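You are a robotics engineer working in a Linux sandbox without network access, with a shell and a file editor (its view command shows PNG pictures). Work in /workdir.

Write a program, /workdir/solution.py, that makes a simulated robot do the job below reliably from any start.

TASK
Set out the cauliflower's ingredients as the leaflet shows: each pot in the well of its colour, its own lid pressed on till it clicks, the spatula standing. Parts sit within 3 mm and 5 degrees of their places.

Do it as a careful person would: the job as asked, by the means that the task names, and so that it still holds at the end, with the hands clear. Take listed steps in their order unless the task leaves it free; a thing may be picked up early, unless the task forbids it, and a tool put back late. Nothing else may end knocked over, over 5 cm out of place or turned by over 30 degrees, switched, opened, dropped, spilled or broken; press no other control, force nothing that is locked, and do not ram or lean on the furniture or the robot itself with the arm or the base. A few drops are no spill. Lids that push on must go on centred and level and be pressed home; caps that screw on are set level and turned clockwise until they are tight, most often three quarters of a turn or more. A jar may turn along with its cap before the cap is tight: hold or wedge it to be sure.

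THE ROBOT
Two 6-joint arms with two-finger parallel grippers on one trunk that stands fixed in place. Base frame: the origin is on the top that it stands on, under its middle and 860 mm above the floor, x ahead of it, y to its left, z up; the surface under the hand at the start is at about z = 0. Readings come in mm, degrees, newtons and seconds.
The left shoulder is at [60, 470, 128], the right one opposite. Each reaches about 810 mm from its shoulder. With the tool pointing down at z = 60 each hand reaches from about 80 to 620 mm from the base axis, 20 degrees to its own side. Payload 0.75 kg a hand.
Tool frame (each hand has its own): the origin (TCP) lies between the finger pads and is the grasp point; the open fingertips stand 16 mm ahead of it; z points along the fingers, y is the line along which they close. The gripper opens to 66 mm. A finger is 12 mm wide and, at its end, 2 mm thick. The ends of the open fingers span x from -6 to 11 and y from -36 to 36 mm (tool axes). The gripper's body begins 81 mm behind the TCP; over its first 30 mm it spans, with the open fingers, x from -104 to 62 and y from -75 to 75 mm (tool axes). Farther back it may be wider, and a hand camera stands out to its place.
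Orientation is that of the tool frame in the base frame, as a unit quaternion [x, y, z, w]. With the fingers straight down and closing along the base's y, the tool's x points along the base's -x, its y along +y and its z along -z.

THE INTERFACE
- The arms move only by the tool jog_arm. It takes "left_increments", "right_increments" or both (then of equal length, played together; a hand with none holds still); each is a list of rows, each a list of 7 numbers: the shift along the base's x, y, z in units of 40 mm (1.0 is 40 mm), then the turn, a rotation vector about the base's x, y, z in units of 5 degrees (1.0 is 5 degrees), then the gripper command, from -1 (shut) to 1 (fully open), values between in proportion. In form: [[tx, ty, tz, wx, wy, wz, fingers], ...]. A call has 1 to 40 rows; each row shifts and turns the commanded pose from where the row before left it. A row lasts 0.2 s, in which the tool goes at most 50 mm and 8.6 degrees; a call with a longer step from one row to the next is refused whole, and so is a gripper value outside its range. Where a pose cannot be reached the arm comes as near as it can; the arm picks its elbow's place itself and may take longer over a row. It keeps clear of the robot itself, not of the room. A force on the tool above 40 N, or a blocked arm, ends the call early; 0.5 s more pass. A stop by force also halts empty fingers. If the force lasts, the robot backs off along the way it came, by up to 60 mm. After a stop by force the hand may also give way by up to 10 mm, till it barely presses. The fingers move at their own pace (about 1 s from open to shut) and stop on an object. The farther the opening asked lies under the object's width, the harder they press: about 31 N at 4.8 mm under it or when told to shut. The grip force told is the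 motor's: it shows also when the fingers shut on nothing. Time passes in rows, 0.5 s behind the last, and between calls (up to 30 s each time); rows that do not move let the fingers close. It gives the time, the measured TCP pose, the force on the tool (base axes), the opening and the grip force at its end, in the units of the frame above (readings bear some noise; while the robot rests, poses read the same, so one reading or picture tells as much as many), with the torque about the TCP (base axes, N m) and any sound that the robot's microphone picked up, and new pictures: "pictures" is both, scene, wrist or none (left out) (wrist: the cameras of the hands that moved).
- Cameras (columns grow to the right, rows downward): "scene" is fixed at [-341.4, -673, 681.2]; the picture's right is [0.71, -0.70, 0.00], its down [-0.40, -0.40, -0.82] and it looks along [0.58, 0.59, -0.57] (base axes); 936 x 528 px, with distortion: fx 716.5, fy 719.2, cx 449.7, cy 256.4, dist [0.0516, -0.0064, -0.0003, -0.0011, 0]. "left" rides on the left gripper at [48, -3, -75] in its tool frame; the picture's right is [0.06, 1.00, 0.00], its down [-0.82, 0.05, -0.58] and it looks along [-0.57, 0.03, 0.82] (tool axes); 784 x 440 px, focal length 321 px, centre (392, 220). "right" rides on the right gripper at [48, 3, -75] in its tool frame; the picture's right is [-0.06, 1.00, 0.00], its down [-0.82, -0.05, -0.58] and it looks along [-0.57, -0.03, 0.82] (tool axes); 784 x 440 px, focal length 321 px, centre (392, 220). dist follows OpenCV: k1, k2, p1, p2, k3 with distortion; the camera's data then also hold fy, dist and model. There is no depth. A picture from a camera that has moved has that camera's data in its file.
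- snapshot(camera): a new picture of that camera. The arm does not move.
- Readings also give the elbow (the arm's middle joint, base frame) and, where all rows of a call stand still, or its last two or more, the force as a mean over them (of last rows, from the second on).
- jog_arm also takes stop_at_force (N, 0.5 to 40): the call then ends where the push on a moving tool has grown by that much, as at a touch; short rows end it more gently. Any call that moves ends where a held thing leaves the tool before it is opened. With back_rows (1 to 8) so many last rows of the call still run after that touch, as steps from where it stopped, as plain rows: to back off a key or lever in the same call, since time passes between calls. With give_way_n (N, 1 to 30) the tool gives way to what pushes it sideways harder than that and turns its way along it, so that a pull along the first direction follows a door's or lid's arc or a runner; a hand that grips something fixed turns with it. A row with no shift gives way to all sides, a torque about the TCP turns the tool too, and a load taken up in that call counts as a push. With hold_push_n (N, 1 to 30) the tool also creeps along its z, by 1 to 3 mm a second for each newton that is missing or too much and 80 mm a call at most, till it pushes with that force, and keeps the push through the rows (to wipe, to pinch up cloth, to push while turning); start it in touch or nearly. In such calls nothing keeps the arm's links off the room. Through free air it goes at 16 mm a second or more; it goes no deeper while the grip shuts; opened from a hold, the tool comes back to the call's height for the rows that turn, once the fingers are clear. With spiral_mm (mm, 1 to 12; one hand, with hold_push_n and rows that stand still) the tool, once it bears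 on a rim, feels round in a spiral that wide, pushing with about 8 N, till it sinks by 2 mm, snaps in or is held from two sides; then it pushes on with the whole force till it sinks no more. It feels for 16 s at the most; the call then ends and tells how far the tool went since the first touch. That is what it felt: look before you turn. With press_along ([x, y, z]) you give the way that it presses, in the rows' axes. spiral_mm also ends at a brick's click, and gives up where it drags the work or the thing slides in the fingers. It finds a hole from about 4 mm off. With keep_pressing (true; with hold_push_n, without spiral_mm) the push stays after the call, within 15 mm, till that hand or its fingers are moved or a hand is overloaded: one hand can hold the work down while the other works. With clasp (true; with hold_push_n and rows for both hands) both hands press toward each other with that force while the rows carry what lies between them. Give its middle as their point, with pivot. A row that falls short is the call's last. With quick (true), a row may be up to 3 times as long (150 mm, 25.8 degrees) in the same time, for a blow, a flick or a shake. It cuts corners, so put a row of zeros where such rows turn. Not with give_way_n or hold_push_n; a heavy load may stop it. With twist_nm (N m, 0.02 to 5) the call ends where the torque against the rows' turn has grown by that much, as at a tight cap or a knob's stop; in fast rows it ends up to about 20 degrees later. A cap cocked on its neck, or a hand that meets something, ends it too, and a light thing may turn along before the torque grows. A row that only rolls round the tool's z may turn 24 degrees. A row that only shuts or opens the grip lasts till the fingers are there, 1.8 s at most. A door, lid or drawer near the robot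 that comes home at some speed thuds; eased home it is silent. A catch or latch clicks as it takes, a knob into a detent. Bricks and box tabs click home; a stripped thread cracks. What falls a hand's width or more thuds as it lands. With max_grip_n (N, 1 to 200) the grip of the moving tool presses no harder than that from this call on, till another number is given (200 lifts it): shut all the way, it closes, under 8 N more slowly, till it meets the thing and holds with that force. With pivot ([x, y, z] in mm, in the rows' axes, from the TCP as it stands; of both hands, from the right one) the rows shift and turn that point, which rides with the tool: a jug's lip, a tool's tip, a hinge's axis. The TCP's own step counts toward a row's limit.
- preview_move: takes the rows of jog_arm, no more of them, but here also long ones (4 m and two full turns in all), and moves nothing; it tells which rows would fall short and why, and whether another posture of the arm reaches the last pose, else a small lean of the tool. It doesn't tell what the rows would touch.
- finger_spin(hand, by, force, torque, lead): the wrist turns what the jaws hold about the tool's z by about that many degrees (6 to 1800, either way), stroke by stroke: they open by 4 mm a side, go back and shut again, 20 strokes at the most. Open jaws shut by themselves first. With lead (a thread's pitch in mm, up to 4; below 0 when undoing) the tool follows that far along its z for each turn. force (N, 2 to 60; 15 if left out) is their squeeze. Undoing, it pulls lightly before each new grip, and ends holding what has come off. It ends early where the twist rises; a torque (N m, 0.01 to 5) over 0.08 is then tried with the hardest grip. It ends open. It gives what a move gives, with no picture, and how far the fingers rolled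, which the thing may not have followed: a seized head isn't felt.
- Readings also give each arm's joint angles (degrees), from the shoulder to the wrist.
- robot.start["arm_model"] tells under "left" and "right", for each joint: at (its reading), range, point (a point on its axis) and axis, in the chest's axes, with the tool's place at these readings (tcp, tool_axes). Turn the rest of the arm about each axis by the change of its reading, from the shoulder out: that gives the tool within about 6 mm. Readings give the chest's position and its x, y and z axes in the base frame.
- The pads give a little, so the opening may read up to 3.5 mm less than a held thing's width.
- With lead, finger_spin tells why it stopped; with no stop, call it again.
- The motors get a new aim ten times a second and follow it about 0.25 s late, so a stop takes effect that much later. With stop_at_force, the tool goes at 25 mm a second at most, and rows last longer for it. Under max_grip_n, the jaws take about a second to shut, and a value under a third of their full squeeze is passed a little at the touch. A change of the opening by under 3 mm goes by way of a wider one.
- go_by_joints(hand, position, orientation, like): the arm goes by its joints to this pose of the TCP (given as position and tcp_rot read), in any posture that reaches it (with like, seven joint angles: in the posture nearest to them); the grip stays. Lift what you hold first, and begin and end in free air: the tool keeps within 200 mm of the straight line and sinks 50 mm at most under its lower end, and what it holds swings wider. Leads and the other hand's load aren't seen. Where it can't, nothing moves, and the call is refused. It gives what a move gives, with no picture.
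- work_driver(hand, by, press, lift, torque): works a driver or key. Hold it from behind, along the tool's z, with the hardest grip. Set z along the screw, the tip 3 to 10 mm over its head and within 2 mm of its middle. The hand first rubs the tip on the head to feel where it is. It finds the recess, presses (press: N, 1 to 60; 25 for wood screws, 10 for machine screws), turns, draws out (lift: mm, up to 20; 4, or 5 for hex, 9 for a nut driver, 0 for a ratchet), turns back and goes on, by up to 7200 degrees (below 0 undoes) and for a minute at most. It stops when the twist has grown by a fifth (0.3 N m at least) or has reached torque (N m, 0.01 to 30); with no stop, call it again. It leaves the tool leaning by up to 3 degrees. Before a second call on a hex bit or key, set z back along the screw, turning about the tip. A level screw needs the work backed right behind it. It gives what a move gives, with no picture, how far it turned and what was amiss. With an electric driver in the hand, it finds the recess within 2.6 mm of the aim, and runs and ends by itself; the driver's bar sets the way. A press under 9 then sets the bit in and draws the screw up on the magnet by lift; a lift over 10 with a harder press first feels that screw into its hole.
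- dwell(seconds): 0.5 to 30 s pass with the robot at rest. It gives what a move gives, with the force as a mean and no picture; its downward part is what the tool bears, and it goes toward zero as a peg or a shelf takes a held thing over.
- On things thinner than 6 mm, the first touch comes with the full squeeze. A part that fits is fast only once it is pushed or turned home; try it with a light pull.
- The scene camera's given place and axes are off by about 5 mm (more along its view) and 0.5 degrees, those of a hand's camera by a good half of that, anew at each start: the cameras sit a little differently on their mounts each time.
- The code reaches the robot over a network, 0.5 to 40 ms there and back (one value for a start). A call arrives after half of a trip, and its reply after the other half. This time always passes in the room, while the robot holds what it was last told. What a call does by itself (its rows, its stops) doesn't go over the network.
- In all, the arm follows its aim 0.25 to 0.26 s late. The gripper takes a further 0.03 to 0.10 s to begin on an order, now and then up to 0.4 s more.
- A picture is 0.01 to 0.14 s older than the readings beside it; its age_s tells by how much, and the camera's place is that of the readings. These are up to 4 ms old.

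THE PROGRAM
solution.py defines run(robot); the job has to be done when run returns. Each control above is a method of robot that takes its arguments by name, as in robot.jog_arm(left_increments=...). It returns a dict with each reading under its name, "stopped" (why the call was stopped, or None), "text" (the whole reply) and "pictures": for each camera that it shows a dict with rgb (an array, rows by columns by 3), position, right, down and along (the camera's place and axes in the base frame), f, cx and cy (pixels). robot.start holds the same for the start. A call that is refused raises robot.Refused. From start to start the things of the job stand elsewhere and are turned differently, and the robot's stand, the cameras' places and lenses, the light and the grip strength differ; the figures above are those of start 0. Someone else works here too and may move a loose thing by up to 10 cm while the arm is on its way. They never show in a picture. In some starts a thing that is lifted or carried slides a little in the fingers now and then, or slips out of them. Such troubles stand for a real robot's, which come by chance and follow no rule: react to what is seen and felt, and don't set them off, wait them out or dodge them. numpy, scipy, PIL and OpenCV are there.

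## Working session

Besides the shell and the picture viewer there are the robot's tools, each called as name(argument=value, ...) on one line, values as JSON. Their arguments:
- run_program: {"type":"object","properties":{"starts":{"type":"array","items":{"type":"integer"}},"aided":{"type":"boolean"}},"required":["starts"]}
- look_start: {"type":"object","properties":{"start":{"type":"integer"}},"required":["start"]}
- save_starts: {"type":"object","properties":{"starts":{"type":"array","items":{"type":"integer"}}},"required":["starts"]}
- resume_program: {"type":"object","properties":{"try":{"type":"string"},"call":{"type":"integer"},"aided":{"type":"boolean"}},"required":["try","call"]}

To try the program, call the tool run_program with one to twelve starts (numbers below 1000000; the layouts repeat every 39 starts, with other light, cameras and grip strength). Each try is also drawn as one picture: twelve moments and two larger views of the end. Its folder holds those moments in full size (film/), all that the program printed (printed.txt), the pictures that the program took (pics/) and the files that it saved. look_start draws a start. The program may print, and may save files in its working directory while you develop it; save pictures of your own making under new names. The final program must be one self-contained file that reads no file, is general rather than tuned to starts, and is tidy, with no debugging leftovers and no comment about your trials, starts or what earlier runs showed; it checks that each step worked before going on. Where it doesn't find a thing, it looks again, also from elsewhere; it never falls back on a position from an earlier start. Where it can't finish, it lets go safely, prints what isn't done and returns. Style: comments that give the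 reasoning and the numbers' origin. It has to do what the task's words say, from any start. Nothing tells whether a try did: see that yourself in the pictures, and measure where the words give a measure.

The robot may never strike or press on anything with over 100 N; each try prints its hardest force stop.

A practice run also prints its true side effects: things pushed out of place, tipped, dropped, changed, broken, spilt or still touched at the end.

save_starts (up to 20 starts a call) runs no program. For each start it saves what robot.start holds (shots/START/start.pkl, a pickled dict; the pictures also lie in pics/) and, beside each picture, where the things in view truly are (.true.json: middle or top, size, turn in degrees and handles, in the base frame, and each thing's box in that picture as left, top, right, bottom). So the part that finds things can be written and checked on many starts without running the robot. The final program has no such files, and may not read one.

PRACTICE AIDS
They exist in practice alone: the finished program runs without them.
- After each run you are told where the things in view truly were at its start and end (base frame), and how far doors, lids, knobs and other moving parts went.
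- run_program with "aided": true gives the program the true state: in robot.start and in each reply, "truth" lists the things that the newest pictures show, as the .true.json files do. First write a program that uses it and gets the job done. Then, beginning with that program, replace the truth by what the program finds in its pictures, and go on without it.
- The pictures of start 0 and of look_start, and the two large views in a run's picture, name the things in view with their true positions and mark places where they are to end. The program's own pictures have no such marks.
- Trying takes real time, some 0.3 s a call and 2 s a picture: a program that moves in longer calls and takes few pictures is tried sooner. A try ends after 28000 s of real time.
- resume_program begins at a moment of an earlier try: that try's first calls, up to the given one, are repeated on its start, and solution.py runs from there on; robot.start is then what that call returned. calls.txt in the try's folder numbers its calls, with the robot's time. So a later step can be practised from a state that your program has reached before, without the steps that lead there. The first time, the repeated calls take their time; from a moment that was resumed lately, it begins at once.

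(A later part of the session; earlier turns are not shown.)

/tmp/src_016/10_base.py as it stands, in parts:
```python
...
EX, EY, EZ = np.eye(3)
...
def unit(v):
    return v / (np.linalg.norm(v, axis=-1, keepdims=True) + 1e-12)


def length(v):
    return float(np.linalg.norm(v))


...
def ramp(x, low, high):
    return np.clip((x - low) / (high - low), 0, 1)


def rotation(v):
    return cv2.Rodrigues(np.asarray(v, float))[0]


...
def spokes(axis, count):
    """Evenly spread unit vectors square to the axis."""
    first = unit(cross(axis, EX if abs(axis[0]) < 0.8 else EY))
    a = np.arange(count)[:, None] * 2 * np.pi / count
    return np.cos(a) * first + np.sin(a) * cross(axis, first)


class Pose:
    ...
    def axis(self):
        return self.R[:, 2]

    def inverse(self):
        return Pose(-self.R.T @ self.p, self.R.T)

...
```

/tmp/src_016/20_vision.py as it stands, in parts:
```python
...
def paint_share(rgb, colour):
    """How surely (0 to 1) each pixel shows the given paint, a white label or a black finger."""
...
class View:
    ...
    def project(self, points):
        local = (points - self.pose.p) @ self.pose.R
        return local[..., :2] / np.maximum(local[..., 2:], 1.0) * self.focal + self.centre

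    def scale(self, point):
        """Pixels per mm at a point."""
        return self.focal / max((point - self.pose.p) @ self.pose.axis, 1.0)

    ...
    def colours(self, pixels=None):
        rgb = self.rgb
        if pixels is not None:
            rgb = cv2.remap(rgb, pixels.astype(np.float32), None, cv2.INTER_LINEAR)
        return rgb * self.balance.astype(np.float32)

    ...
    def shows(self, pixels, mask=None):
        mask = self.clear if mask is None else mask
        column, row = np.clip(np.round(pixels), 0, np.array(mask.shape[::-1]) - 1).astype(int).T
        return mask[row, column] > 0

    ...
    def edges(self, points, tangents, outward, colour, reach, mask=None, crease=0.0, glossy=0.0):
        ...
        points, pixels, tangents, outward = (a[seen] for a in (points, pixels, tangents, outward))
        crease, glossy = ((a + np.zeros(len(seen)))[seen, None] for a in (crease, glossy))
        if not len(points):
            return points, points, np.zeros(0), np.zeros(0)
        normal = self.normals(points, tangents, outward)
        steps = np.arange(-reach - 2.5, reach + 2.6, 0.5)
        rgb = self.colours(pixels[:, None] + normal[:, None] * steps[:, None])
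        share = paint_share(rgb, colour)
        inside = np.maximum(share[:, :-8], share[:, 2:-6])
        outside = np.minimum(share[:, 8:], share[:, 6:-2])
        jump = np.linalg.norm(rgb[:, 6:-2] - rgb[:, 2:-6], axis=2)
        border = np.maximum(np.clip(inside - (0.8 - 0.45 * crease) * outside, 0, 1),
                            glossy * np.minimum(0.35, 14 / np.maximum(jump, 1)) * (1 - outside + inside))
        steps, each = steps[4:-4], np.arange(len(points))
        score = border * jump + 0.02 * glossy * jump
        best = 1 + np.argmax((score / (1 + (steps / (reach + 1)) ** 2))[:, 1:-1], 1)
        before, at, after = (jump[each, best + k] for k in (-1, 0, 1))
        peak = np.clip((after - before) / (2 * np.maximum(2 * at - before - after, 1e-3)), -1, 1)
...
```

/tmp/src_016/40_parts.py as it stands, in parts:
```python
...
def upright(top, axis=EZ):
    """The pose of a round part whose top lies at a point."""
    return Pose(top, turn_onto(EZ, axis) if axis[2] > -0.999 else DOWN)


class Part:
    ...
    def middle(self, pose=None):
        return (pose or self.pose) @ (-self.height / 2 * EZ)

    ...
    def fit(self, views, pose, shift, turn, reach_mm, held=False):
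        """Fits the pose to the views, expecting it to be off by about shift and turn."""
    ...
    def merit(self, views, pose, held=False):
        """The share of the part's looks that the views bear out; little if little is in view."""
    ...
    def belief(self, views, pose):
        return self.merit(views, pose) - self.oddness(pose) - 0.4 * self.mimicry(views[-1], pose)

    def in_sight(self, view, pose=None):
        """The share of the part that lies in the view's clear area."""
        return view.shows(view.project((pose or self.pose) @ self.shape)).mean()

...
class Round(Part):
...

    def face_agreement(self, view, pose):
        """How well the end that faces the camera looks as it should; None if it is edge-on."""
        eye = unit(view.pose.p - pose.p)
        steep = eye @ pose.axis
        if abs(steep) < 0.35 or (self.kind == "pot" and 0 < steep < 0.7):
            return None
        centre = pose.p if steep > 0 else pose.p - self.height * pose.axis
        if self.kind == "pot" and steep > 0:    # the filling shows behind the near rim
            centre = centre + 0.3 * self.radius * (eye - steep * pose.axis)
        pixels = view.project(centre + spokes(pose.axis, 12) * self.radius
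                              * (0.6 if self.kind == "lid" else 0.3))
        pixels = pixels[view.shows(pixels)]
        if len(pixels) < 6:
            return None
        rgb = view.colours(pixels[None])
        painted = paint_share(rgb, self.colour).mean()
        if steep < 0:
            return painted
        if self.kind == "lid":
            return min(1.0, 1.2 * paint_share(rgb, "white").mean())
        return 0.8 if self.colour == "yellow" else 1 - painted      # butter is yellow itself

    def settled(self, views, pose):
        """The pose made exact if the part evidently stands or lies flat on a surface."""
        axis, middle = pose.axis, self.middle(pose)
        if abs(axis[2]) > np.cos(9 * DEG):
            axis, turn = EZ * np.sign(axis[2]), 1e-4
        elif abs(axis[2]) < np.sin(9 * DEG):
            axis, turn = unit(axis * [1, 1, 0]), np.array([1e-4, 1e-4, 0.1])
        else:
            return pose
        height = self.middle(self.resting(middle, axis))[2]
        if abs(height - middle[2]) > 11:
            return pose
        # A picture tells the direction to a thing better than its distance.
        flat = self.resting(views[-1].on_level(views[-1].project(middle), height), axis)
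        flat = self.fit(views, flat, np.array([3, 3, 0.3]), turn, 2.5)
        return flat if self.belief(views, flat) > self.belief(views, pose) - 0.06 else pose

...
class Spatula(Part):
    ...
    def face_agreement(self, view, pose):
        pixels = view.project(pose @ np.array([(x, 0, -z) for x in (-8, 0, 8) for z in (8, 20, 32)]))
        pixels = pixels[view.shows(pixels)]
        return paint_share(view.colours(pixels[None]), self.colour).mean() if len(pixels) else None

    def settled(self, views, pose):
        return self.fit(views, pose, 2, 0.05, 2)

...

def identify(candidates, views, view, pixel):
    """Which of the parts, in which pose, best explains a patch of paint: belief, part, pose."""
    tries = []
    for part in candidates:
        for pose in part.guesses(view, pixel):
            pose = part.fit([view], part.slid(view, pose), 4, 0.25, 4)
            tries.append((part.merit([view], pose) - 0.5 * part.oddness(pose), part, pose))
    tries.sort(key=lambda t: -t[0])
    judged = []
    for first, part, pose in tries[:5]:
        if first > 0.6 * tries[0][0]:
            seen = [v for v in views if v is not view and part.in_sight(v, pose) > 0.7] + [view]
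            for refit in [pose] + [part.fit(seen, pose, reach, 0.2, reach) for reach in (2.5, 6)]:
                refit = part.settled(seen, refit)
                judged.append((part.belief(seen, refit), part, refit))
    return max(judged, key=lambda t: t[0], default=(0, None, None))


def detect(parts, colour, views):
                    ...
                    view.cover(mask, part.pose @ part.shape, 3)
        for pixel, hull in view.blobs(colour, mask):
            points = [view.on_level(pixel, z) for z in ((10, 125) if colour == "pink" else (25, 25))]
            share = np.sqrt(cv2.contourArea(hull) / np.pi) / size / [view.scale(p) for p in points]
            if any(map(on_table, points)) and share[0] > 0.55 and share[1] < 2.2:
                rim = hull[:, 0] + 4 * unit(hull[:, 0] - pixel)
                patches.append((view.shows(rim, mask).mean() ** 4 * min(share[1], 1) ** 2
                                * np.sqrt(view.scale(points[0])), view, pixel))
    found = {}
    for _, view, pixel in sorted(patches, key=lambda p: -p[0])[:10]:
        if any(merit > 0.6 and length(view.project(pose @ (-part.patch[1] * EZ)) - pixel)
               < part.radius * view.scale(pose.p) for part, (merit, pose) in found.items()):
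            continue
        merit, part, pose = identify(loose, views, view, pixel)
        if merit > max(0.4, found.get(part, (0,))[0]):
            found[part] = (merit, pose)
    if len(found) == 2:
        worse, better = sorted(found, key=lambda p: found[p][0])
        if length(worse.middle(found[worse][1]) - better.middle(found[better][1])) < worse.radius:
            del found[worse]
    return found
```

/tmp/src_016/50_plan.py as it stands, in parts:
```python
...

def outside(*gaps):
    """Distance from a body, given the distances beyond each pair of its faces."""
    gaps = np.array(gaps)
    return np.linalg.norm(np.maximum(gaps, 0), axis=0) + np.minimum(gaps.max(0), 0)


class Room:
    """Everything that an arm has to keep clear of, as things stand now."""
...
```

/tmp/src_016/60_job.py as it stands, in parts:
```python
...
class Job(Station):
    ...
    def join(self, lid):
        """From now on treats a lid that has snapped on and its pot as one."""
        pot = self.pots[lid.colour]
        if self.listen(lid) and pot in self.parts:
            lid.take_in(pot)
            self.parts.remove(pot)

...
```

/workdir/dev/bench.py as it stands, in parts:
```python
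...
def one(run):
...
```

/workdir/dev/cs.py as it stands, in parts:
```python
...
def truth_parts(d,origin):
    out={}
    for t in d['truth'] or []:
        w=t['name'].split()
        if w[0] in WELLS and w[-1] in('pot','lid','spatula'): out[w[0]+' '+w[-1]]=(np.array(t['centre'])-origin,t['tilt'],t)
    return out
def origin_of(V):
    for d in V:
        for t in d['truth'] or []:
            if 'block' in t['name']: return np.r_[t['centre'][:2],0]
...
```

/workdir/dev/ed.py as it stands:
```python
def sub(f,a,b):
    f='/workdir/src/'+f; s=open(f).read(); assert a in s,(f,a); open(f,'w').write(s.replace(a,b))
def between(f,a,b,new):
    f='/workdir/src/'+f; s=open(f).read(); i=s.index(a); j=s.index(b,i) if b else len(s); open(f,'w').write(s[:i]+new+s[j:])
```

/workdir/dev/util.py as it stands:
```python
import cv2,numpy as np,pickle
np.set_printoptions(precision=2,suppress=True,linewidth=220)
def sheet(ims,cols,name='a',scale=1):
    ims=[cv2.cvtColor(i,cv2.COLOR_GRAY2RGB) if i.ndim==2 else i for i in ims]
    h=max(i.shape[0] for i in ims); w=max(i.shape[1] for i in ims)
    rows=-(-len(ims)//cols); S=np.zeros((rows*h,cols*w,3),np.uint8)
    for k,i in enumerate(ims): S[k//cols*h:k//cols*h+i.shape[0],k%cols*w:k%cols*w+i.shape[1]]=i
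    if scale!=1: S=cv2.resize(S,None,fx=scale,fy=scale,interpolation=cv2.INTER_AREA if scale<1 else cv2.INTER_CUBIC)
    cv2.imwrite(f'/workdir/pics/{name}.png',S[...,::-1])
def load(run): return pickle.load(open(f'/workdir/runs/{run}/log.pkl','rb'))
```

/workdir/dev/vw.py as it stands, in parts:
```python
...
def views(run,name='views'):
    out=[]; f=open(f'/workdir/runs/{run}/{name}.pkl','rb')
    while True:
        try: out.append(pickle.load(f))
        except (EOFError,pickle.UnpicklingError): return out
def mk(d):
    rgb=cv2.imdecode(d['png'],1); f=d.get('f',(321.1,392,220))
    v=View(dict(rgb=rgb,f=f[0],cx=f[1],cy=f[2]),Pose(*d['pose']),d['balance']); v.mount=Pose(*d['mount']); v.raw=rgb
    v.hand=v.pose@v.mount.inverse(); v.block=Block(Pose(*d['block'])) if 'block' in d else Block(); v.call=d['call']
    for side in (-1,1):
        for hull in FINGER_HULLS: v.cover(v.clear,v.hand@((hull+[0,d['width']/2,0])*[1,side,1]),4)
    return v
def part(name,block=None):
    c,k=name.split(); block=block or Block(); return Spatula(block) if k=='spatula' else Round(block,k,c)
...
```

View /workdir/pics/a.png

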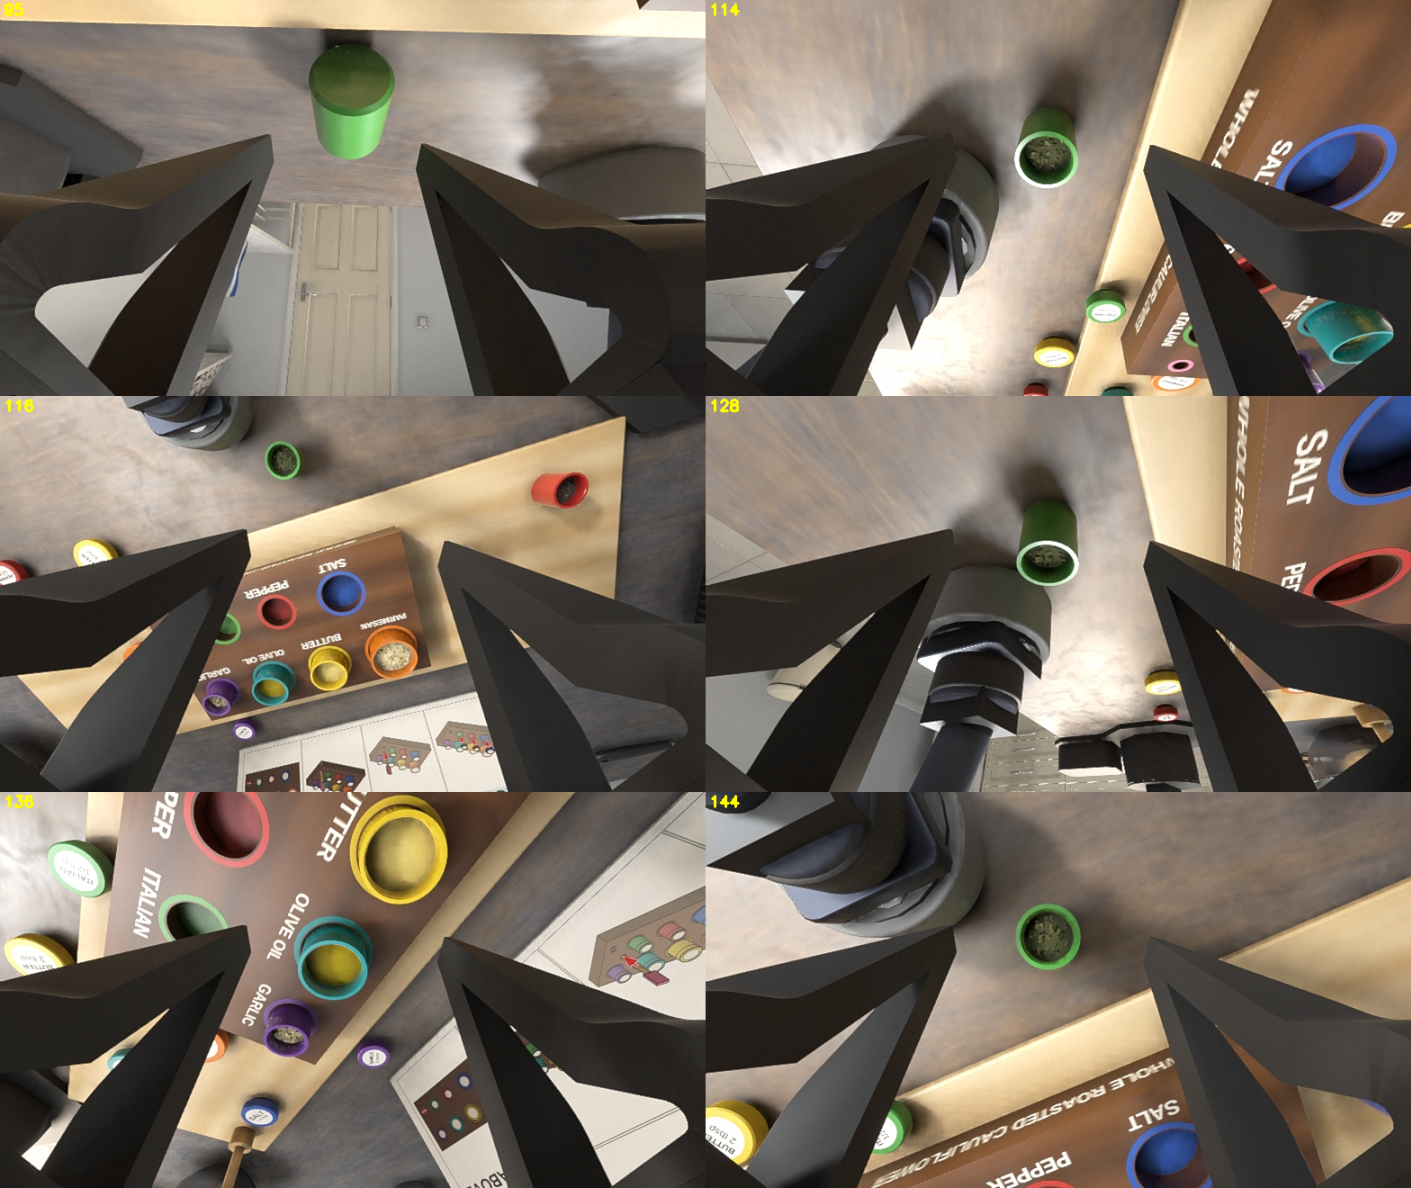

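```bash
cd /workdir && sed -n 1,40p dev/cs.py; cat dev/bench.py; python3 - <<'E'
import json,glob
d=json.load(open(glob.glob('shots/0/pics/*scene.true.json')[0]))
print(json.dumps(d)[:900])
E
```

```text
"""colour samples with truth -> /tmp/cs.pkl"""
import sys; sys.path.insert(0,'/workdir/dev')
from vw import *
def truth_parts(d,origin):
    out={}
    for t in d['truth'] or []:
        w=t['name'].split()
        if w[0] in WELLS and w[-1] in('pot','lid','spatula'): out[w[0]+' '+w[-1]]=(np.array(t['centre'])-origin,t['tilt'],t)
    return out
def origin_of(V):
    for d in V:
        for t in d['truth'] or []:
            if 'block' in t['name']: return np.r_[t['centre'][:2],0]
if __name__=='__main__':
  S=[]
  for run in sys.argv[1:]:
    V=views(run); o=origin_of(V)
    if o is None: print('no truth',run); continue
    bal={d['side']:d['balance'] for d in V}
    for d in V[8:140]:
        d['balance']=bal[d['side']]; v=mk(d); T=truth_parts(d,o); P={}
        for n,(c,tilt,t) in T.items():
            p=part(n); P[n]=(p,upright(c+p.height/2*EZ),tilt)
        def free(but):
            m=v.clear.copy()
            for n,(p,pose,tilt) in P.items():
                if n!=but and (but is None or length(pose.p-v.pose.p)<length(P[but][1].p-v.pose.p)+10): v.cover(m,pose@p.shape*1.0,4 if not tilt else 25)
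            return m
        def add(label,pts,m):
            if np.min((pts-v.pose.p)@v.pose.axis)<20: return
            px=v.project(pts); px=px[v.shows(px,m)]
            if len(px)>3: S.append((run,d['call'],label,v.colours(px[None])[0]))
        for n,(p,pose,tilt) in P.items():
            if tilt or v.scale(pose.p)<1.2 or (d['held'] and d['held'][0]==n) or p.kind=='spatula': continue
            if p.kind=='pot' and n.replace('pot','lid') in P and length(P[n.replace('pot','lid')][1].p-pose.p)<15: continue
            pose=p.fit([v],pose,np.array([1,1,.5]),1e-4,2); m=free(n); out=spokes(EZ,24); eye=v.pose.p-pose.p
            if pose.p[2]>60: pass
            add(n+' top',pose.p+out*(p.radius*.87 if p.kind=='lid' else p.radius-1.2),m)
            f=out[out@eye>p.radius+.25*length(eye)]
            if len(f): add(n+' wall',np.vstack([pose.p+f*p.radius-z*EZ for z in ((5,) if p.kind=='lid' else (6,12,18))]),m)
"""bench.py [-h] [-n N] runs..: single-view detection against truth (h: all loose parts count as handled)"""
import sys; sys.path.insert(0,'/workdir/dev')
from vw import *
from cs import truth_parts, origin_of
from multiprocessing import Pool
args=sys.argv[1:]; handled='-h' in args; N=int(args[args.index('-n')+1]) if '-n' in args else 25
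runs=[a for a in args if 'start' in a]
def one(run):
    V=views(run); o=origin_of(V); bal={d['side']:d['balance'] for d in V}; R=[]; F=[]
    V=[d for d in V[12:110] if not d['held'] and d['truth']]
    for d in V[::max(1,len(V)//N)]:
        d['balance']=bal[d['side']]; v=mk(d); T=truth_parts(d,o)
        parts=[Round(v.block,k,c) for k in('pot','lid') for c in COLOURS]+[Spatula(v.block)]
        for p in parts:
            p.handled=handled
            if p.name in T and length(T[p.name][0]-p.middle(p.home))<3: p.placed=True; p.pose=p.home
            elif p.name not in T and p.name in d['parts'] and d['parts'][p.name][2]: p.placed=True; p.pose=p.home
        for c in WELLS:
            own=[p for p in parts if p.colour==c and not p.placed]
            if all(c+k in T for k in(' pot',' lid')) and length(T[c+' pot'][0]-T[c+' lid'][0])<26: continue
            due=[p for p in own if p.name in T and length(T[p.name][0]-p.middle(p.home))>20 and v.scale(T[p.name][0])>1.0 and (T[p.name][0]-v.pose.p)@v.pose.axis>30 and p.in_sight(v,upright(T[p.name][0]+p.height/2*EZ))>.95]
            found=detect(parts,c,[v]) if own else {}
            for p in own:
                m,pose=found.get(p,(0,None)); err=length(p.middle(pose)-T[p.name][0]) if pose and p.name in T else 99
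                if p in due: R.append((run,d['call'],p.name,m*(err<8),err,v.scale(T[p.name][0]),T[p.name][1],abs(np.degrees(np.arccos(np.clip(pose.axis[2],-1,1)))-T[p.name][1]) if pose else 0))
                if pose and err>=25 and (p.name in T) and v.scale(pose.p)>1: F.append((run,d['call'],p.name,round(m,2),p.middle(pose).round().tolist(),round(err)))
    return R,F
if __name__=='__main__':
    with Pool(2) as pool: out=pool.map(one,runs)
    R=[r for a,_ in out for r in a]; F=[f for _,a in out for f in a]; pickle.dump((R,F),open('/tmp/bench.pkl','wb'))
    for near in (0,1):
        print('near' if near else 'far')
        for k in ('pot','lid','spatula'):
            print('  ',k,' | '.join('%s %d %.2f/%.2f'%(c[:3],len(m),*np.percentile(m,[10,50])) for c in WELLS for m in [[r[3] for r in R if r[2]==c+' '+k and (r[5]>1.6)==near]] if m))
    m=np.array([r[3] for r in R]); print('n',len(m),'missed',(m==0).sum(),'<.55',(m<.55).sum(),'err',np.percentile([r[4] for r in R if r[3]],[50,95]),'tilt err',np.percentile([r[7] for r in R if r[3]],[50,95,99]))
    print('low near',[(r[0][2:],r[1],r[2],round(float(r[3]),2)) for r in R if r[5]>1.6 and r[3]<.55][:14])
    print('false',len(F),'>.55:',sum(f[3]>.55 for f in F),[(f[0][2:],)+tuple(map(str,f[1:])) for f in sorted(F,key=lambda f:-f[3])[:8]])
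{"time_s": 0.0, "things": [{"name": "orange parmesan pot", "centre": [326.0, 204.0, 32.0], "size": [54.0, 54.0, 40.0], "yaw": 95.0, "tilt": 0, "foot_top_z": [12.0, 52.0], "box": [359, 190, 390, 222]}, {"name": "yellow butter pot", "centre": [419.0, 200.0, 26.0], "size": [44.0, 44.0, 40.0], "yaw": 125.0, "tilt": 22, "foot_top_z": [-4.0, 56.0], "box": [401, 178, 430, 207]}, {"name": "teal oil pot", "centre": [117.0, 351.0, 20.0], "size": [44.0, 44.0, 40.0], "yaw": 101.0, "tilt": 0, "foot_top_z": [0.0, 40.0], "box": [222, 210, 241, 236]}, {"name": "purple garlic pot", "centre": [378.0, 352.0, 32.0], "size": [34.0, 34.0, 40.0], "yaw": 17.0, "tilt": 0, "foot_top_z": [12.0, 52.0], "box": [336, 156, 356, 182]}, {"name": "blue salt pot", "centre": [248.0, 223.0, 32.0], "size": [44.0, 44.0, 40.0], "yaw": 101.0, "tilt": 0, "foot_top_z": [12.0, 52.0], "box": [318, 203, 346, 236]}, {"name": "red pep
```

```bash
cd /workdir && cat > dev/flip.py <<'E'
"""flip.py runs..: views of lying pots, merit for both senses"""
import sys; sys.path.insert(0,'/workdir/dev')
from vw import *
from cs import truth_parts, origin_of
ims=[]
for run in sys.argv[1:]:
    V=views(run); o=origin_of(V); bal={d['side']:d['balance'] for d in V}
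    for k,d in enumerate(V[:-1]):
        T=truth_parts(d,o)
        for n,(c,tilt,t) in T.items():
            if not n.endswith('pot') or not 80<tilt<100 or (d['held'] and d['held'][0]==n): continue
            later=[e['parts'][n] for e in V[k:] if n in e['parts'] and abs(e['parts'][n][1][2,2])<.2]
            if not later: continue
            d['balance']=bal[d['side']]; v=mk(d); p=part(n); ax=later[-1][1][:,2]
            pose=upright(c+20*ax,ax)
            if v.scale(c)<1.25 or p.in_sight(v,pose)<.9: continue
            res=[]
            for s in (1,-1):
                q=p.fit([v],upright(c+20*s*ax,s*ax),1.5,.05,2); res.append((p.merit([v],q),p.face_agreement(v,q)))
            st=unit(v.pose.p-c)@ax
            print(run,d['call'],n,'steep %.2f'%st,' | '.join('%.2f face %s'%(m,f and round(float(f),2)) for m,f in res))
            x,y=np.round(v.project(c)).astype(int); r=int(38*v.scale(c))
            im=cv2.copyMakeBorder(v.raw,200,200,200,200,0)[y+200-r:y+200+r,x+200-r:x+200+r]
            im=cv2.resize(im,(200,200),interpolation=cv2.INTER_CUBIC); cv2.putText(im,'%s %d %.2f'%(run[-2:],d['call'],st),(3,14),0,.45,(255,255,255),1); ims.append(im)
sheet(ims,7,'a',1)
E
python3 dev/flip.py 016_start0 016_start1 016_start3
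```

```text
016_start0 93 green pot steep 0.06 0.64 face None | 0.62 face None
016_start0 94 green pot steep 0.40 0.56 face None | 0.71 face 0.83
016_start0 95 green pot steep -0.83 0.81 face 0.96 | 0.29 face 0.04
016_start0 100 green pot steep 0.08 0.61 face None | 0.62 face None
016_start0 101 green pot steep 0.40 0.56 face None | 0.69 face 0.8
016_start0 102 green pot steep 0.26 0.49 face None | 0.52 face 0.84
016_start1 58 yellow pot steep 0.17 0.24 face None | 0.24 face None
016_start1 59 yellow pot steep -0.26 0.29 face None | 0.21 face None
016_start1 60 yellow pot steep -0.00 0.28 face None | 0.23 face None
016_start1 72 yellow pot steep 0.19 0.48 face None | 0.51 face None
016_start1 73 yellow pot steep -0.23 0.71 face 0.83 | 0.53 face None
016_start1 74 yellow pot steep 0.42 0.56 face None | 0.65 face 0.75
016_start1 75 yellow pot steep 0.82 0.63 face 0.8 | 0.66 face 0.78
016_start1 111 green pot steep 0.22 0.09 face None | 0.09 face None
016_start1 119 green pot steep 0.22 0.07 face None | 0.06 face None
016_start1 120 green pot steep 0.26 0.12 face None | 0.22 face None
016_start1 121 green pot steep -0.16 0.36 face None | 0.47 face None
016_start1 122 green pot steep -0.08 0.32 face None | 0.04 face None
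016_start1 135 green pot steep 0.20 0.56 face None | 0.57 face None
016_start1 136 green pot steep -0.23 0.58 face None | 0.58 face None
016_start1 137 green pot steep 0.44 0.52 face None | 0.35 face 0.33
016_start1 139 green pot steep -0.03 0.67 face None | 0.66 face None
016_start1 140 green pot steep 0.82 0.78 face 1.0 | 0.30 face 0.0
016_start3 7 red pot steep 0.11 0.15 face None | 0.03 face None
016_start3 85 red pot steep 0.37 0.06 face None | 0.03 face 0.0
016_start3 99 red pot steep 0.22 0.10 face None | 0.04 face None
016_start3 100 red pot steep -0.21 0.09 face None | 0.17 face None
016_start3 101 red pot steep -0.07 0.03 face None | 0.08 face None
016_start3 112 red pot steep 0.20 0.42 face None | 0.45 face None
016_start3 113 red pot steep -0.22 0.62 face None | 0.44 face None
016_start3 122 red pot steep 0.42 0.40 face None | 0.34 face 0.43
016_start3 134 red pot steep -0.02 0.54 face None | 0.53 face None
016_start3 135 red pot steep 0.88 0.45 face 1.0 | 0.20 face 0.0
```

View /workdir/pics/a.png

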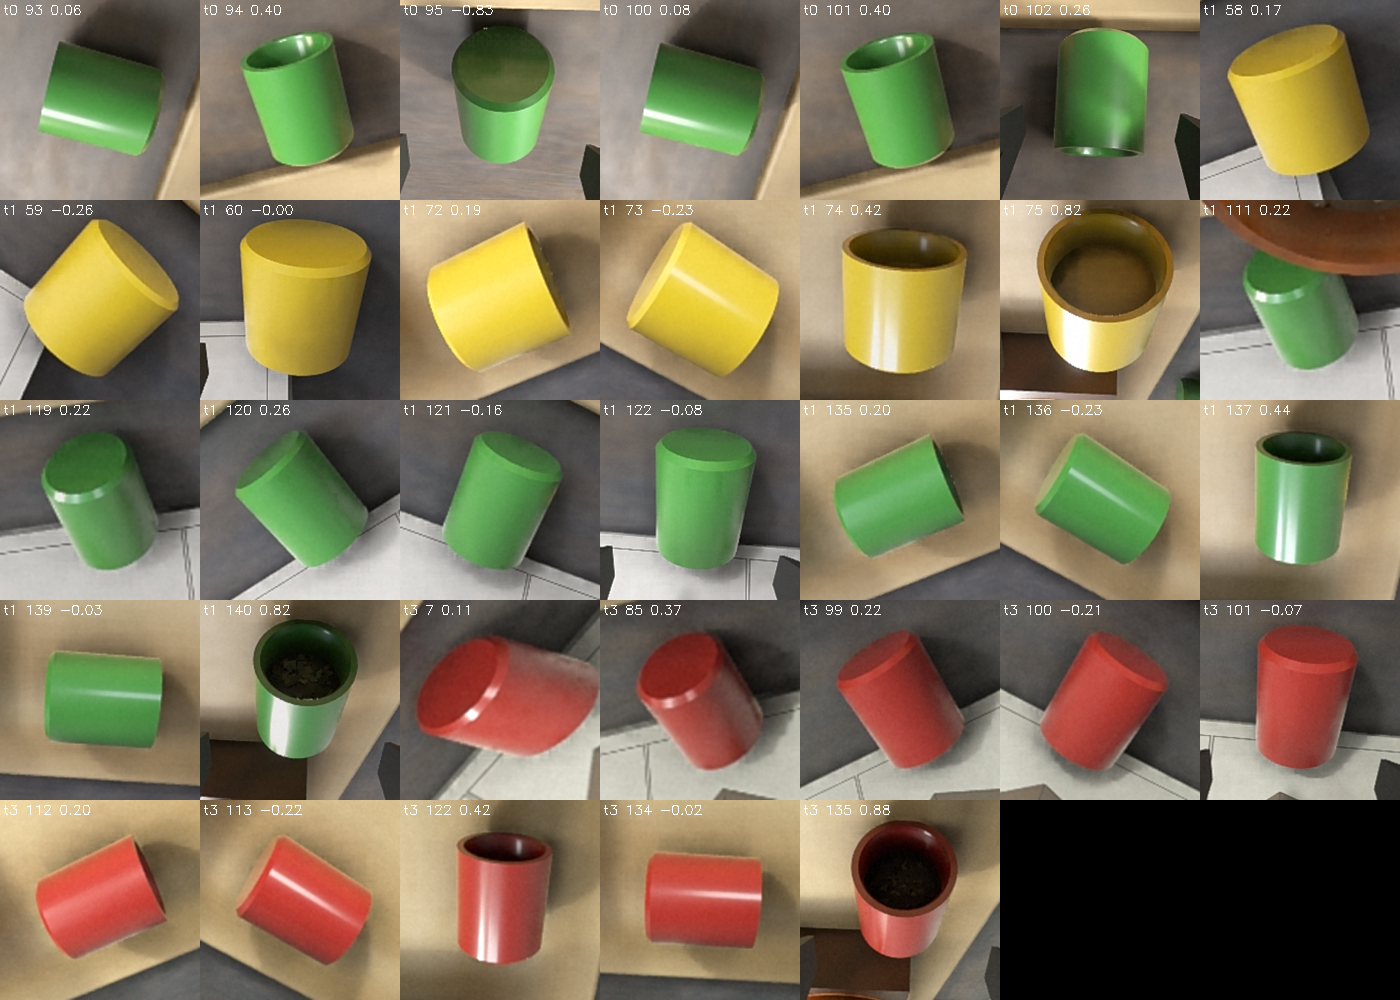

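```bash
cd /workdir && cat > dev/flip2.py <<'E'
import sys; sys.path.insert(0,'/workdir/dev')
from vw import *
from cs import truth_parts, origin_of
for run in sys.argv[1:]:
    V=views(run); o=origin_of(V); bal={d['side']:d['balance'] for d in V}
    for k,d in enumerate(V[:-1]):
        T=truth_parts(d,o)
        for n,(c,tilt,t) in T.items():
            if not n.endswith('pot') or not 80<tilt<100 or (d['held'] and d['held'][0]==n): continue
            later=[e['parts'][n] for e in V[k:] if n in e['parts'] and abs(e['parts'][n][1][2,2])<.2 and length(e['parts'][n][0]-20*e['parts'][n][1][:,2]-c)<5]
            if not later: continue
            d['balance']=bal[d['side']]; v=mk(d); p=part(n); ax=later[-1][1][:,2]
            if v.scale(c)<1.0 or p.in_sight(v,upright(c+20*ax,ax))<.9: continue
            s=np.sign(unit(v.pose.p-c)@ax)
            q=p.fit([v],upright(c+20*s*ax,s*ax),1.5,.05,2); st=unit(v.pose.p-q.p)@q.axis
            if st<.2: continue
            pts=np.vstack([q.p+spokes(q.axis,12)*p.radius*f for f in (.25,.5,.7)])
            rgb=v.colours(v.project(pts)[None]); val=rgb.max(2)[0]
            out=spokes(q.axis,24); rim=v.colours(v.project(q.p+out*(p.radius-1.2))[None]).max(2)[0]
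            print(run[4:],d['call'],n,'open  ' if s>0 else 'closed','steep %.2f'%st,'var %.2f'%(val.std()/val.mean()),'mad %.2f'%(np.mean(abs(np.log(val/np.median(val))))),'paint %.2f'%paint_share(rgb,p.colour).mean(),'val/rim %.2f'%(np.median(val)/np.median(rim)))
E
python3 dev/flip2.py 016_start0 016_start1 016_start3 | sort -k5,5 -s; ls runs | tr '\n' ' '
```

```text
start0 95 green pot closed steep 0.77 var 0.21 mad 0.19 paint 0.97 val/rim 1.10
start1 7 green pot closed steep 0.58 var 0.25 mad 0.11 paint 0.95 val/rim 1.09
start1 8 green pot closed steep 0.70 var 0.14 mad 0.08 paint 1.00 val/rim 1.05
start1 58 yellow pot closed steep 0.35 var 0.10 mad 0.07 paint 1.00 val/rim 1.11
start1 59 yellow pot closed steep 0.27 var 0.14 mad 0.09 paint 0.99 val/rim 1.04
start1 60 yellow pot closed steep 0.39 var 0.09 mad 0.07 paint 1.00 val/rim 1.09
start1 73 green pot closed steep 0.54 var 0.11 mad 0.07 paint 1.00 val/rim 1.08
start1 74 green pot closed steep 0.20 var 0.13 mad 0.08 paint 0.93 val/rim 1.04
start1 86 green pot closed steep 0.51 var 0.13 mad 0.08 paint 1.00 val/rim 1.09
start1 111 green pot closed steep 0.68 var 0.10 mad 0.08 paint 0.59 val/rim 0.98
start1 119 green pot closed steep 0.68 var 0.09 mad 0.07 paint 1.00 val/rim 1.10
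start1 121 green pot closed steep 0.35 var 0.17 mad 0.10 paint 1.00 val/rim 1.06
start1 122 green pot closed steep 0.37 var 0.16 mad 0.08 paint 1.00 val/rim 1.08
start3 7 red pot closed steep 0.57 var 0.07 mad 0.06 paint 1.00 val/rim 1.08
start3 41 red pot closed steep 0.79 var 0.07 mad 0.06 paint 1.00 val/rim 1.11
start3 42 red pot closed steep 0.81 var 0.08 mad 0.07 paint 1.00 val/rim 1.13
start3 61 red pot closed steep 0.65 var 0.13 mad 0.11 paint 1.00 val/rim 1.00
start3 68 red pot closed steep 0.65 var 0.07 mad 0.06 paint 1.00 val/rim 1.02
start3 83 red pot closed steep 0.56 var 0.06 mad 0.05 paint 1.00 val/rim 1.07
start3 85 red pot closed steep 0.56 var 0.06 mad 0.05 paint 1.00 val/rim 1.03
start3 99 red pot closed steep 0.22 var 0.06 mad 0.05 paint 0.99 val/rim 1.11
start3 100 red pot closed steep 0.21 var 0.05 mad 0.04 paint 0.99 val/rim 1.13
start3 101 red pot closed steep 0.31 var 0.06 mad 0.05 paint 1.00 val/rim 1.19
start0 94 green pot open   steep 0.27 var 0.34 mad 0.29 paint 0.95 val/rim 0.95
start0 101 green pot open   steep 0.27 var 0.33 mad 0.27 paint 0.92 val/rim 0.99
start1 74 yellow pot open   steep 0.32 var 0.24 mad 0.21 paint 0.87 val/rim 0.60
start1 75 yellow pot open   steep 0.77 var 0.25 mad 0.23 paint 0.79 val/rim 0.57
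start1 137 green pot open   steep 0.34 var 0.44 mad 0.40 paint 0.39 val/rim 0.58
start1 140 green pot open   steep 0.76 var 0.52 mad 0.41 paint 0.16 val/rim 0.28
start3 122 red pot open   steep 0.32 var 0.47 mad 0.38 paint 0.57 val/rim 0.54
start3 135 red pot open   steep 0.84 var 0.84 mad 0.53 paint 0.19 val/rim 0.16
002_start1 004_start0 005_start0 005_start1 005_start5 006_start0 006_start27 007_start10 007_start2 007_start6 007_start9 008_start2 008_start6 009_start2 010_start2 010_start5 010_start9 011_start9 012_start9 013_start12 013_start13 013_start2 013_start5 013_start9 014_start2 015_start2 016_start0 016_start1 016_start12 016_start3 016_start5 016_start9 
```

```bash
cd /workdir && R="016_start0 016_start1 016_start3 016_start5 016_start9 016_start12" && (time python3 dev/bench.py -h -n 14 $R) 2>&1 | cut -c1-420
```

```text
far
   pot yel 2 0.57/0.58 | gre 3 0.11/0.56 | red 4 0.00/0.29 | blu 5 0.51/0.56
   lid pur 4 0.81/0.89 | tea 1 0.92/0.92 | ora 2 0.81/0.85 | gre 3 0.76/0.81 | red 5 0.28/0.87 | blu 6 0.61/0.85
   spatula pin 10 0.69/0.77
near
   pot pur 3 0.60/0.71 | tea 2 0.74/0.80 | yel 4 0.56/0.67 | ora 2 0.71/0.74 | gre 5 0.56/0.57 | red 6 0.62/0.69 | blu 3 0.65/0.66
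   lid pur 4 0.78/0.89 | tea 5 0.85/0.88 | yel 1 0.89/0.89 | ora 5 0.83/0.89 | gre 2 0.78/0.84 | red 4 0.79/0.85 | blu 2 0.85/0.87
   spatula 
n 93 missed 4 <.55 9 err [0.64 3.67] tilt err [ 0.    2.8  20.42]
low near [('6_start1', 121, 'green pot', 0.55), ('6_start12', 83, 'yellow pot', 0.52)]
false 4 >.55: 0 [('6_start5', '40', 'green lid', '0.44', '[-37.0, -63.0, 62.0]', '307'), ('6_start0', '115', 'green pot', '0.43', '[-45.0, -73.0, 65.0]', '202'), ('6_start0', '132', 'green pot', '0.43', '[45.0, -42.0, 70.0]', '261'), ('6_start0', '141', 'green pot', '0.4', '[54.0, -37.0, 74.0]', '267')]

real	1m15.460s
user	2m22.009s
sys	0m3.099s
```

```bash
cd /workdir && cat dev/ed.py && python3 - <<'E'
import sys; sys.path.insert(0,'dev')
from ed import *
P='src/40_parts.py'
between(P,'''    def face_agreement(self, view, pose):
        """How well the end that faces''','''    def settled(self, views, pose):
        """The pose made exact''','''    def face_agreement(self, view, pose):
        """How well the end that faces the camera looks as it should; None if it is edge-on."""
        top_seen = (view.pose.p - self.middle(pose)) @ pose.axis > 0
        centre = pose.p if top_seen else pose.p - self.height * pose.axis
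        eye = unit(view.pose.p - centre)
        steep = eye @ pose.axis if top_seen else -eye @ pose.axis
        filling = self.kind == "pot" and top_seen and pose.axis[2] > 0.5
        if filling:     # it shows behind the near rim
            centre = centre + 0.3 * self.radius * (eye - steep * pose.axis)
        radii = [0.3] if filling else [0.6] if self.kind == "lid" else [0.25, 0.5, 0.7]
        pixels = view.project(centre + self.radius * np.vstack([r * spokes(pose.axis, 12) for r in radii]))
        pixels = pixels[view.shows(pixels)]
        if steep < (0.7 if filling else 0.3) or len(pixels) < 6:
            return None
        rgb = view.colours(pixels[None])
        painted = paint_share(rgb, self.colour).mean()
        if self.kind == "lid":
            return min(1.0, 1.2 * paint_share(rgb, "white").mean()) if top_seen else painted
        if filling:
            return 0.8 if self.colour == "yellow" else 1 - painted      # butter is yellow itself
        # A toppled pot: the brightness of its foot varies by a tenth, that of its mouth by a third.
        brightness = np.log(rgb.max(2) + 1)
        plain = painted * ramp(np.mean(abs(brightness - np.median(brightness))), 0.28, 0.14)
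        return 1 - plain if top_seen else plain

''')
sub(P,'''    def in_sight(self, view, pose=None):''','''    def overlaps(self, pose, other):
        """Whether in this pose the part would be well inside another one."""
        x, y, z = other.pose.inverse() @ self.middle(pose) + other.height / 2 * EZ
        return (outside(np.hypot(x, y) - other.radius, abs(z) - other.height / 2)
                < min(self.radius, self.height / 2) - 5)

    def in_sight(self, view, pose=None):''')
sub(P,'''def identify(candidates, views, view, pixel):
    """Which of the parts, in which pose, best explains a patch of paint: belief, part, pose."""''','''def identify(candidates, others, views, view, pixel):
    """Which of the parts, in which pose, best explains a patch of paint: belief, part, pose.

    The others are in place and may mislead: oil in the teal pot looks green, for one.
    """''')
sub(P,'''                judged.append((part.belief(seen, refit), part, refit))''','''                clash = any(part.overlaps(refit, other) for other in others)
                judged.append((part.belief(seen, refit) - 0.25 * clash, part, refit))''')
sub(P,'''    found = {}
    for _, view, pixel in sorted''','''    found, others = {}, [p for p in parts if p.placed and p.colour != colour]
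    for _, view, pixel in sorted''')
sub(P,'identify(loose, views, view, pixel)','identify(loose, others, views, view, pixel)')
# move outside() to base
sub('src/50_plan.py','''def outside(*gaps):
    """Distance from a body, given the distances beyond each pair of its faces."""
    gaps = np.array(gaps)
    return np.linalg.norm(np.maximum(gaps, 0), axis=0) + np.minimum(gaps.max(0), 0)


''','')
sub('src/10_base.py','''def rotation(v):''','''def outside(*gaps):
    """Distance from a body, given the distances beyond each pair of its faces."""
    gaps = np.array(gaps)
    return np.linalg.norm(np.maximum(gaps, 0), axis=0) + np.minimum(gaps.max(0), 0)


def rotation(v):''')
E
R="016_start0 016_start1 016_start3 016_start5 016_start9 016_start12"; python3 dev/bench.py -h -n 14 $R 2>&1 | cut -c1-420
```

```text
def sub(f,a,b):
    f='/workdir/src/'+f; s=open(f).read(); assert a in s,(f,a); open(f,'w').write(s.replace(a,b))
def between(f,a,b,new):
    f='/workdir/src/'+f; s=open(f).read(); i=s.index(a); j=s.index(b,i) if b else len(s); open(f,'w').write(s[:i]+new+s[j:])
far
   pot yel 2 0.57/0.58 | gre 3 0.11/0.56 | red 4 0.00/0.29 | blu 5 0.51/0.56
   lid pur 4 0.81/0.89 | tea 1 0.92/0.92 | ora 2 0.81/0.85 | gre 3 0.76/0.81 | red 5 0.28/0.87 | blu 6 0.61/0.85
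   spatula pin 10 0.69/0.77
near
   pot pur 3 0.60/0.71 | tea 2 0.74/0.80 | yel 4 0.56/0.67 | ora 2 0.71/0.74 | gre 5 0.56/0.57 | red 6 0.62/0.69 | blu 3 0.65/0.66
   lid pur 4 0.78/0.89 | tea 5 0.85/0.88 | yel 1 0.89/0.89 | ora 5 0.83/0.89 | gre 2 0.78/0.84 | red 4 0.79/0.85 | blu 2 0.85/0.87
   spatula 
n 93 missed 4 <.55 9 err [0.64 3.67] tilt err [ 0.    2.8  20.42]
low near [('6_start1', 121, 'green pot', 0.55), ('6_start12', 83, 'yellow pot', 0.52)]
false 4 >.55: 0 [('6_start5', '40', 'green lid', '0.44', '[-37.0, -63.0, 62.0]', '307'), ('6_start0', '115', 'green pot', '0.43', '[-45.0, -73.0, 65.0]', '202'), ('6_start0', '132', 'green pot', '0.43', '[45.0, -42.0, 70.0]', '261'), ('6_start0', '141', 'green pot', '0.4', '[54.0, -37.0, 74.0]', '267')]Traceback (most recent call last):
  File "<stdin>", line 4, in <module>
  File "/workdir/dev/ed.py", line 4, in between
    f='/workdir/src/'+f; s=open(f).read(); i=s.index(a); j=s.index(b,i) if b else len(s); open(f,'w').write(s[:i]+new+s[j:])
                           ~~~~^^^
FileNotFoundError: [Errno 2] No such file or directory: '/workdir/src/src/40_parts.py'
```

```bash
cd /workdir && python3 - <<'E'
import sys; sys.path.insert(0,'dev')
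from ed import *
P='40_parts.py'
between(P,'''    def face_agreement(self, view, pose):
        """How well the end that faces''','''    def settled(self, views, pose):
        """The pose made exact''','''    def face_agreement(self, view, pose):
        """How well the end that faces the camera looks as it should; None if it is edge-on."""
        top_seen = (view.pose.p - self.middle(pose)) @ pose.axis > 0
        centre = pose.p if top_seen else pose.p - self.height * pose.axis
        eye = unit(view.pose.p - centre)
        steep = eye @ pose.axis if top_seen else -eye @ pose.axis
        filling = self.kind == "pot" and top_seen and pose.axis[2] > 0.5
        if filling:     # it shows behind the near rim
            centre = centre + 0.3 * self.radius * (eye - steep * pose.axis)
        radii = [0.3] if filling else [0.6] if self.kind == "lid" else [0.25, 0.5, 0.7]
        pixels = view.project(centre + self.radius * np.vstack([r * spokes(pose.axis, 12) for r in radii]))
        pixels = pixels[view.shows(pixels)]
        if steep < (0.7 if filling else 0.3) or len(pixels) < 6:
            return None
        rgb = view.colours(pixels[None])
        painted = paint_share(rgb, self.colour).mean()
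        if self.kind == "lid":
            return min(1.0, 1.2 * paint_share(rgb, "white").mean()) if top_seen else painted
        if filling:
            return 0.8 if self.colour == "yellow" else 1 - painted      # butter is yellow itself
        # A toppled pot: the brightness of its foot varies by a tenth, that of its mouth by a third.
        brightness = np.log(rgb.max(2) + 1)
        plain = painted * ramp(np.mean(abs(brightness - np.median(brightness))), 0.28, 0.14)
        return 1 - plain if top_seen else plain

''')
sub(P,'''    def in_sight(self, view, pose=None):''','''    def overlaps(self, pose, other):
        """Whether in this pose the part would be well inside another one."""
        x, y, z = other.pose.inverse() @ self.middle(pose) + other.height / 2 * EZ
        return (outside(np.hypot(x, y) - other.radius, abs(z) - other.height / 2)
                < min(self.radius, self.height / 2) - 5)

    def in_sight(self, view, pose=None):''')
sub(P,'''def identify(candidates, views, view, pixel):
    """Which of the parts, in which pose, best explains a patch of paint: belief, part, pose."""''','''def identify(candidates, others, views, view, pixel):
    """Which of the parts, in which pose, best explains a patch of paint: belief, part, pose.

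    The others are in place and may mislead: oil in the teal pot looks green, for one.
    """''')
sub(P,'''                judged.append((part.belief(seen, refit), part, refit))''','''                clash = any(part.overlaps(refit, other) for other in others)
                judged.append((part.belief(seen, refit) - 0.25 * clash, part, refit))''')
sub(P,'''    found = {}
    for _, view, pixel in sorted''','''    found, others = {}, [p for p in parts if p.placed and p.colour != colour]
    for _, view, pixel in sorted''')
sub(P,'identify(loose, views, view, pixel)','identify(loose, others, views, view, pixel)')
sub('50_plan.py','''def outside(*gaps):
    """Distance from a body, given the distances beyond each pair of its faces."""
    gaps = np.array(gaps)
    return np.linalg.norm(np.maximum(gaps, 0), axis=0) + np.minimum(gaps.max(0), 0)


''','')
sub('10_base.py','''def rotation(v):''','''def outside(*gaps):
    """Distance from a body, given the distances beyond each pair of its faces."""
    gaps = np.array(gaps)
    return np.linalg.norm(np.maximum(gaps, 0), axis=0) + np.minimum(gaps.max(0), 0)


def rotation(v):''')
E
R="016_start0 016_start1 016_start3 016_start5 016_start9 016_start12"; python3 dev/bench.py -h -n 14 $R 2>&1 | cut -c1-420
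python3 - <<'E'
import sys; sys.path.insert(0,'/workdir/dev')
from ed import *
sub('20_vision.py','''        inside = np.maximum(share[:, :-8], share[:, 2:-6])
''','''        # A highlight may bleach a rim altogether.
        lit = np.maximum(share, 0.6 * ramp(rgb.min(2), 160, 210) * (colour != "black"))
        inside = np.maximum(lit[:, :-8], lit[:, 2:-6])
''')
E
echo GLARE; python3 dev/bench.py -h -n 14 $R 2>&1 | cut -c1-420
```

```text
far
   pot yel 2 0.57/0.58 | gre 3 0.11/0.56 | red 4 0.00/0.29 | blu 5 0.51/0.56
   lid pur 4 0.81/0.89 | tea 1 0.92/0.92 | ora 2 0.81/0.85 | gre 3 0.76/0.81 | red 5 0.28/0.87 | blu 6 0.61/0.85
   spatula pin 10 0.69/0.77
near
   pot pur 3 0.60/0.71 | tea 2 0.74/0.80 | yel 4 0.54/0.63 | ora 2 0.71/0.74 | gre 5 0.49/0.57 | red 6 0.59/0.69 | blu 3 0.65/0.66
   lid pur 4 0.78/0.89 | tea 5 0.85/0.88 | yel 1 0.89/0.89 | ora 5 0.83/0.89 | gre 2 0.78/0.84 | red 4 0.79/0.85 | blu 2 0.85/0.87
   spatula 
n 93 missed 4 <.55 10 err [0.64 3.67] tilt err [0.   2.52 3.86]
low near [('6_start1', 121, 'green pot', 0.43), ('6_start3', 100, 'red pot', 0.51), ('6_start12', 83, 'yellow pot', 0.52)]
false 3 >.55: 0 [('6_start0', '115', 'green pot', '0.47', '[-45.0, -73.0, 65.0]', '202'), ('6_start5', '40', 'green lid', '0.44', '[-37.0, -63.0, 62.0]', '307'), ('6_start5', '40', 'red pot', '0.42', '[-39.0, -1.0, 65.0]', '278')]
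GLARE
far
   pot yel 2 0.58/0.59 | gre 3 0.11/0.56 | red 4 0.00/0.29 | blu 5 0.52/0.56
   lid pur 4 0.81/0.89 | tea 1 0.92/0.92 | ora 2 0.81/0.84 | gre 3 0.76/0.81 | red 5 0.29/0.87 | blu 6 0.61/0.84
   spatula pin 10 0.69/0.77
near
   pot pur 3 0.60/0.71 | tea 2 0.76/0.81 | yel 4 0.54/0.64 | ora 2 0.71/0.74 | gre 5 0.49/0.57 | red 6 0.59/0.69 | blu 3 0.66/0.66
   lid pur 4 0.78/0.89 | tea 5 0.85/0.87 | yel 1 0.89/0.89 | ora 5 0.83/0.89 | gre 2 0.78/0.84 | red 4 0.79/0.85 | blu 2 0.85/0.87
   spatula 
n 93 missed 4 <.55 10 err [0.67 3.66] tilt err [0.   2.52 3.86]
low near [('6_start1', 121, 'green pot', 0.43), ('6_start3', 100, 'red pot', 0.51), ('6_start12', 83, 'yellow pot', 0.52)]
false 4 >.55: 0 [('6_start3', '130', 'red pot', '0.48', '[-55.0, 7.0, 65.0]', '259'), ('6_start0', '115', 'green pot', '0.47', '[-45.0, -73.0, 65.0]', '202'), ('6_start5', '40', 'green lid', '0.44', '[-37.0, -63.0, 62.0]', '307'), ('6_start5', '40', 'red pot', '0.42', '[-39.0, -1.0, 65.0]', '278')]
```

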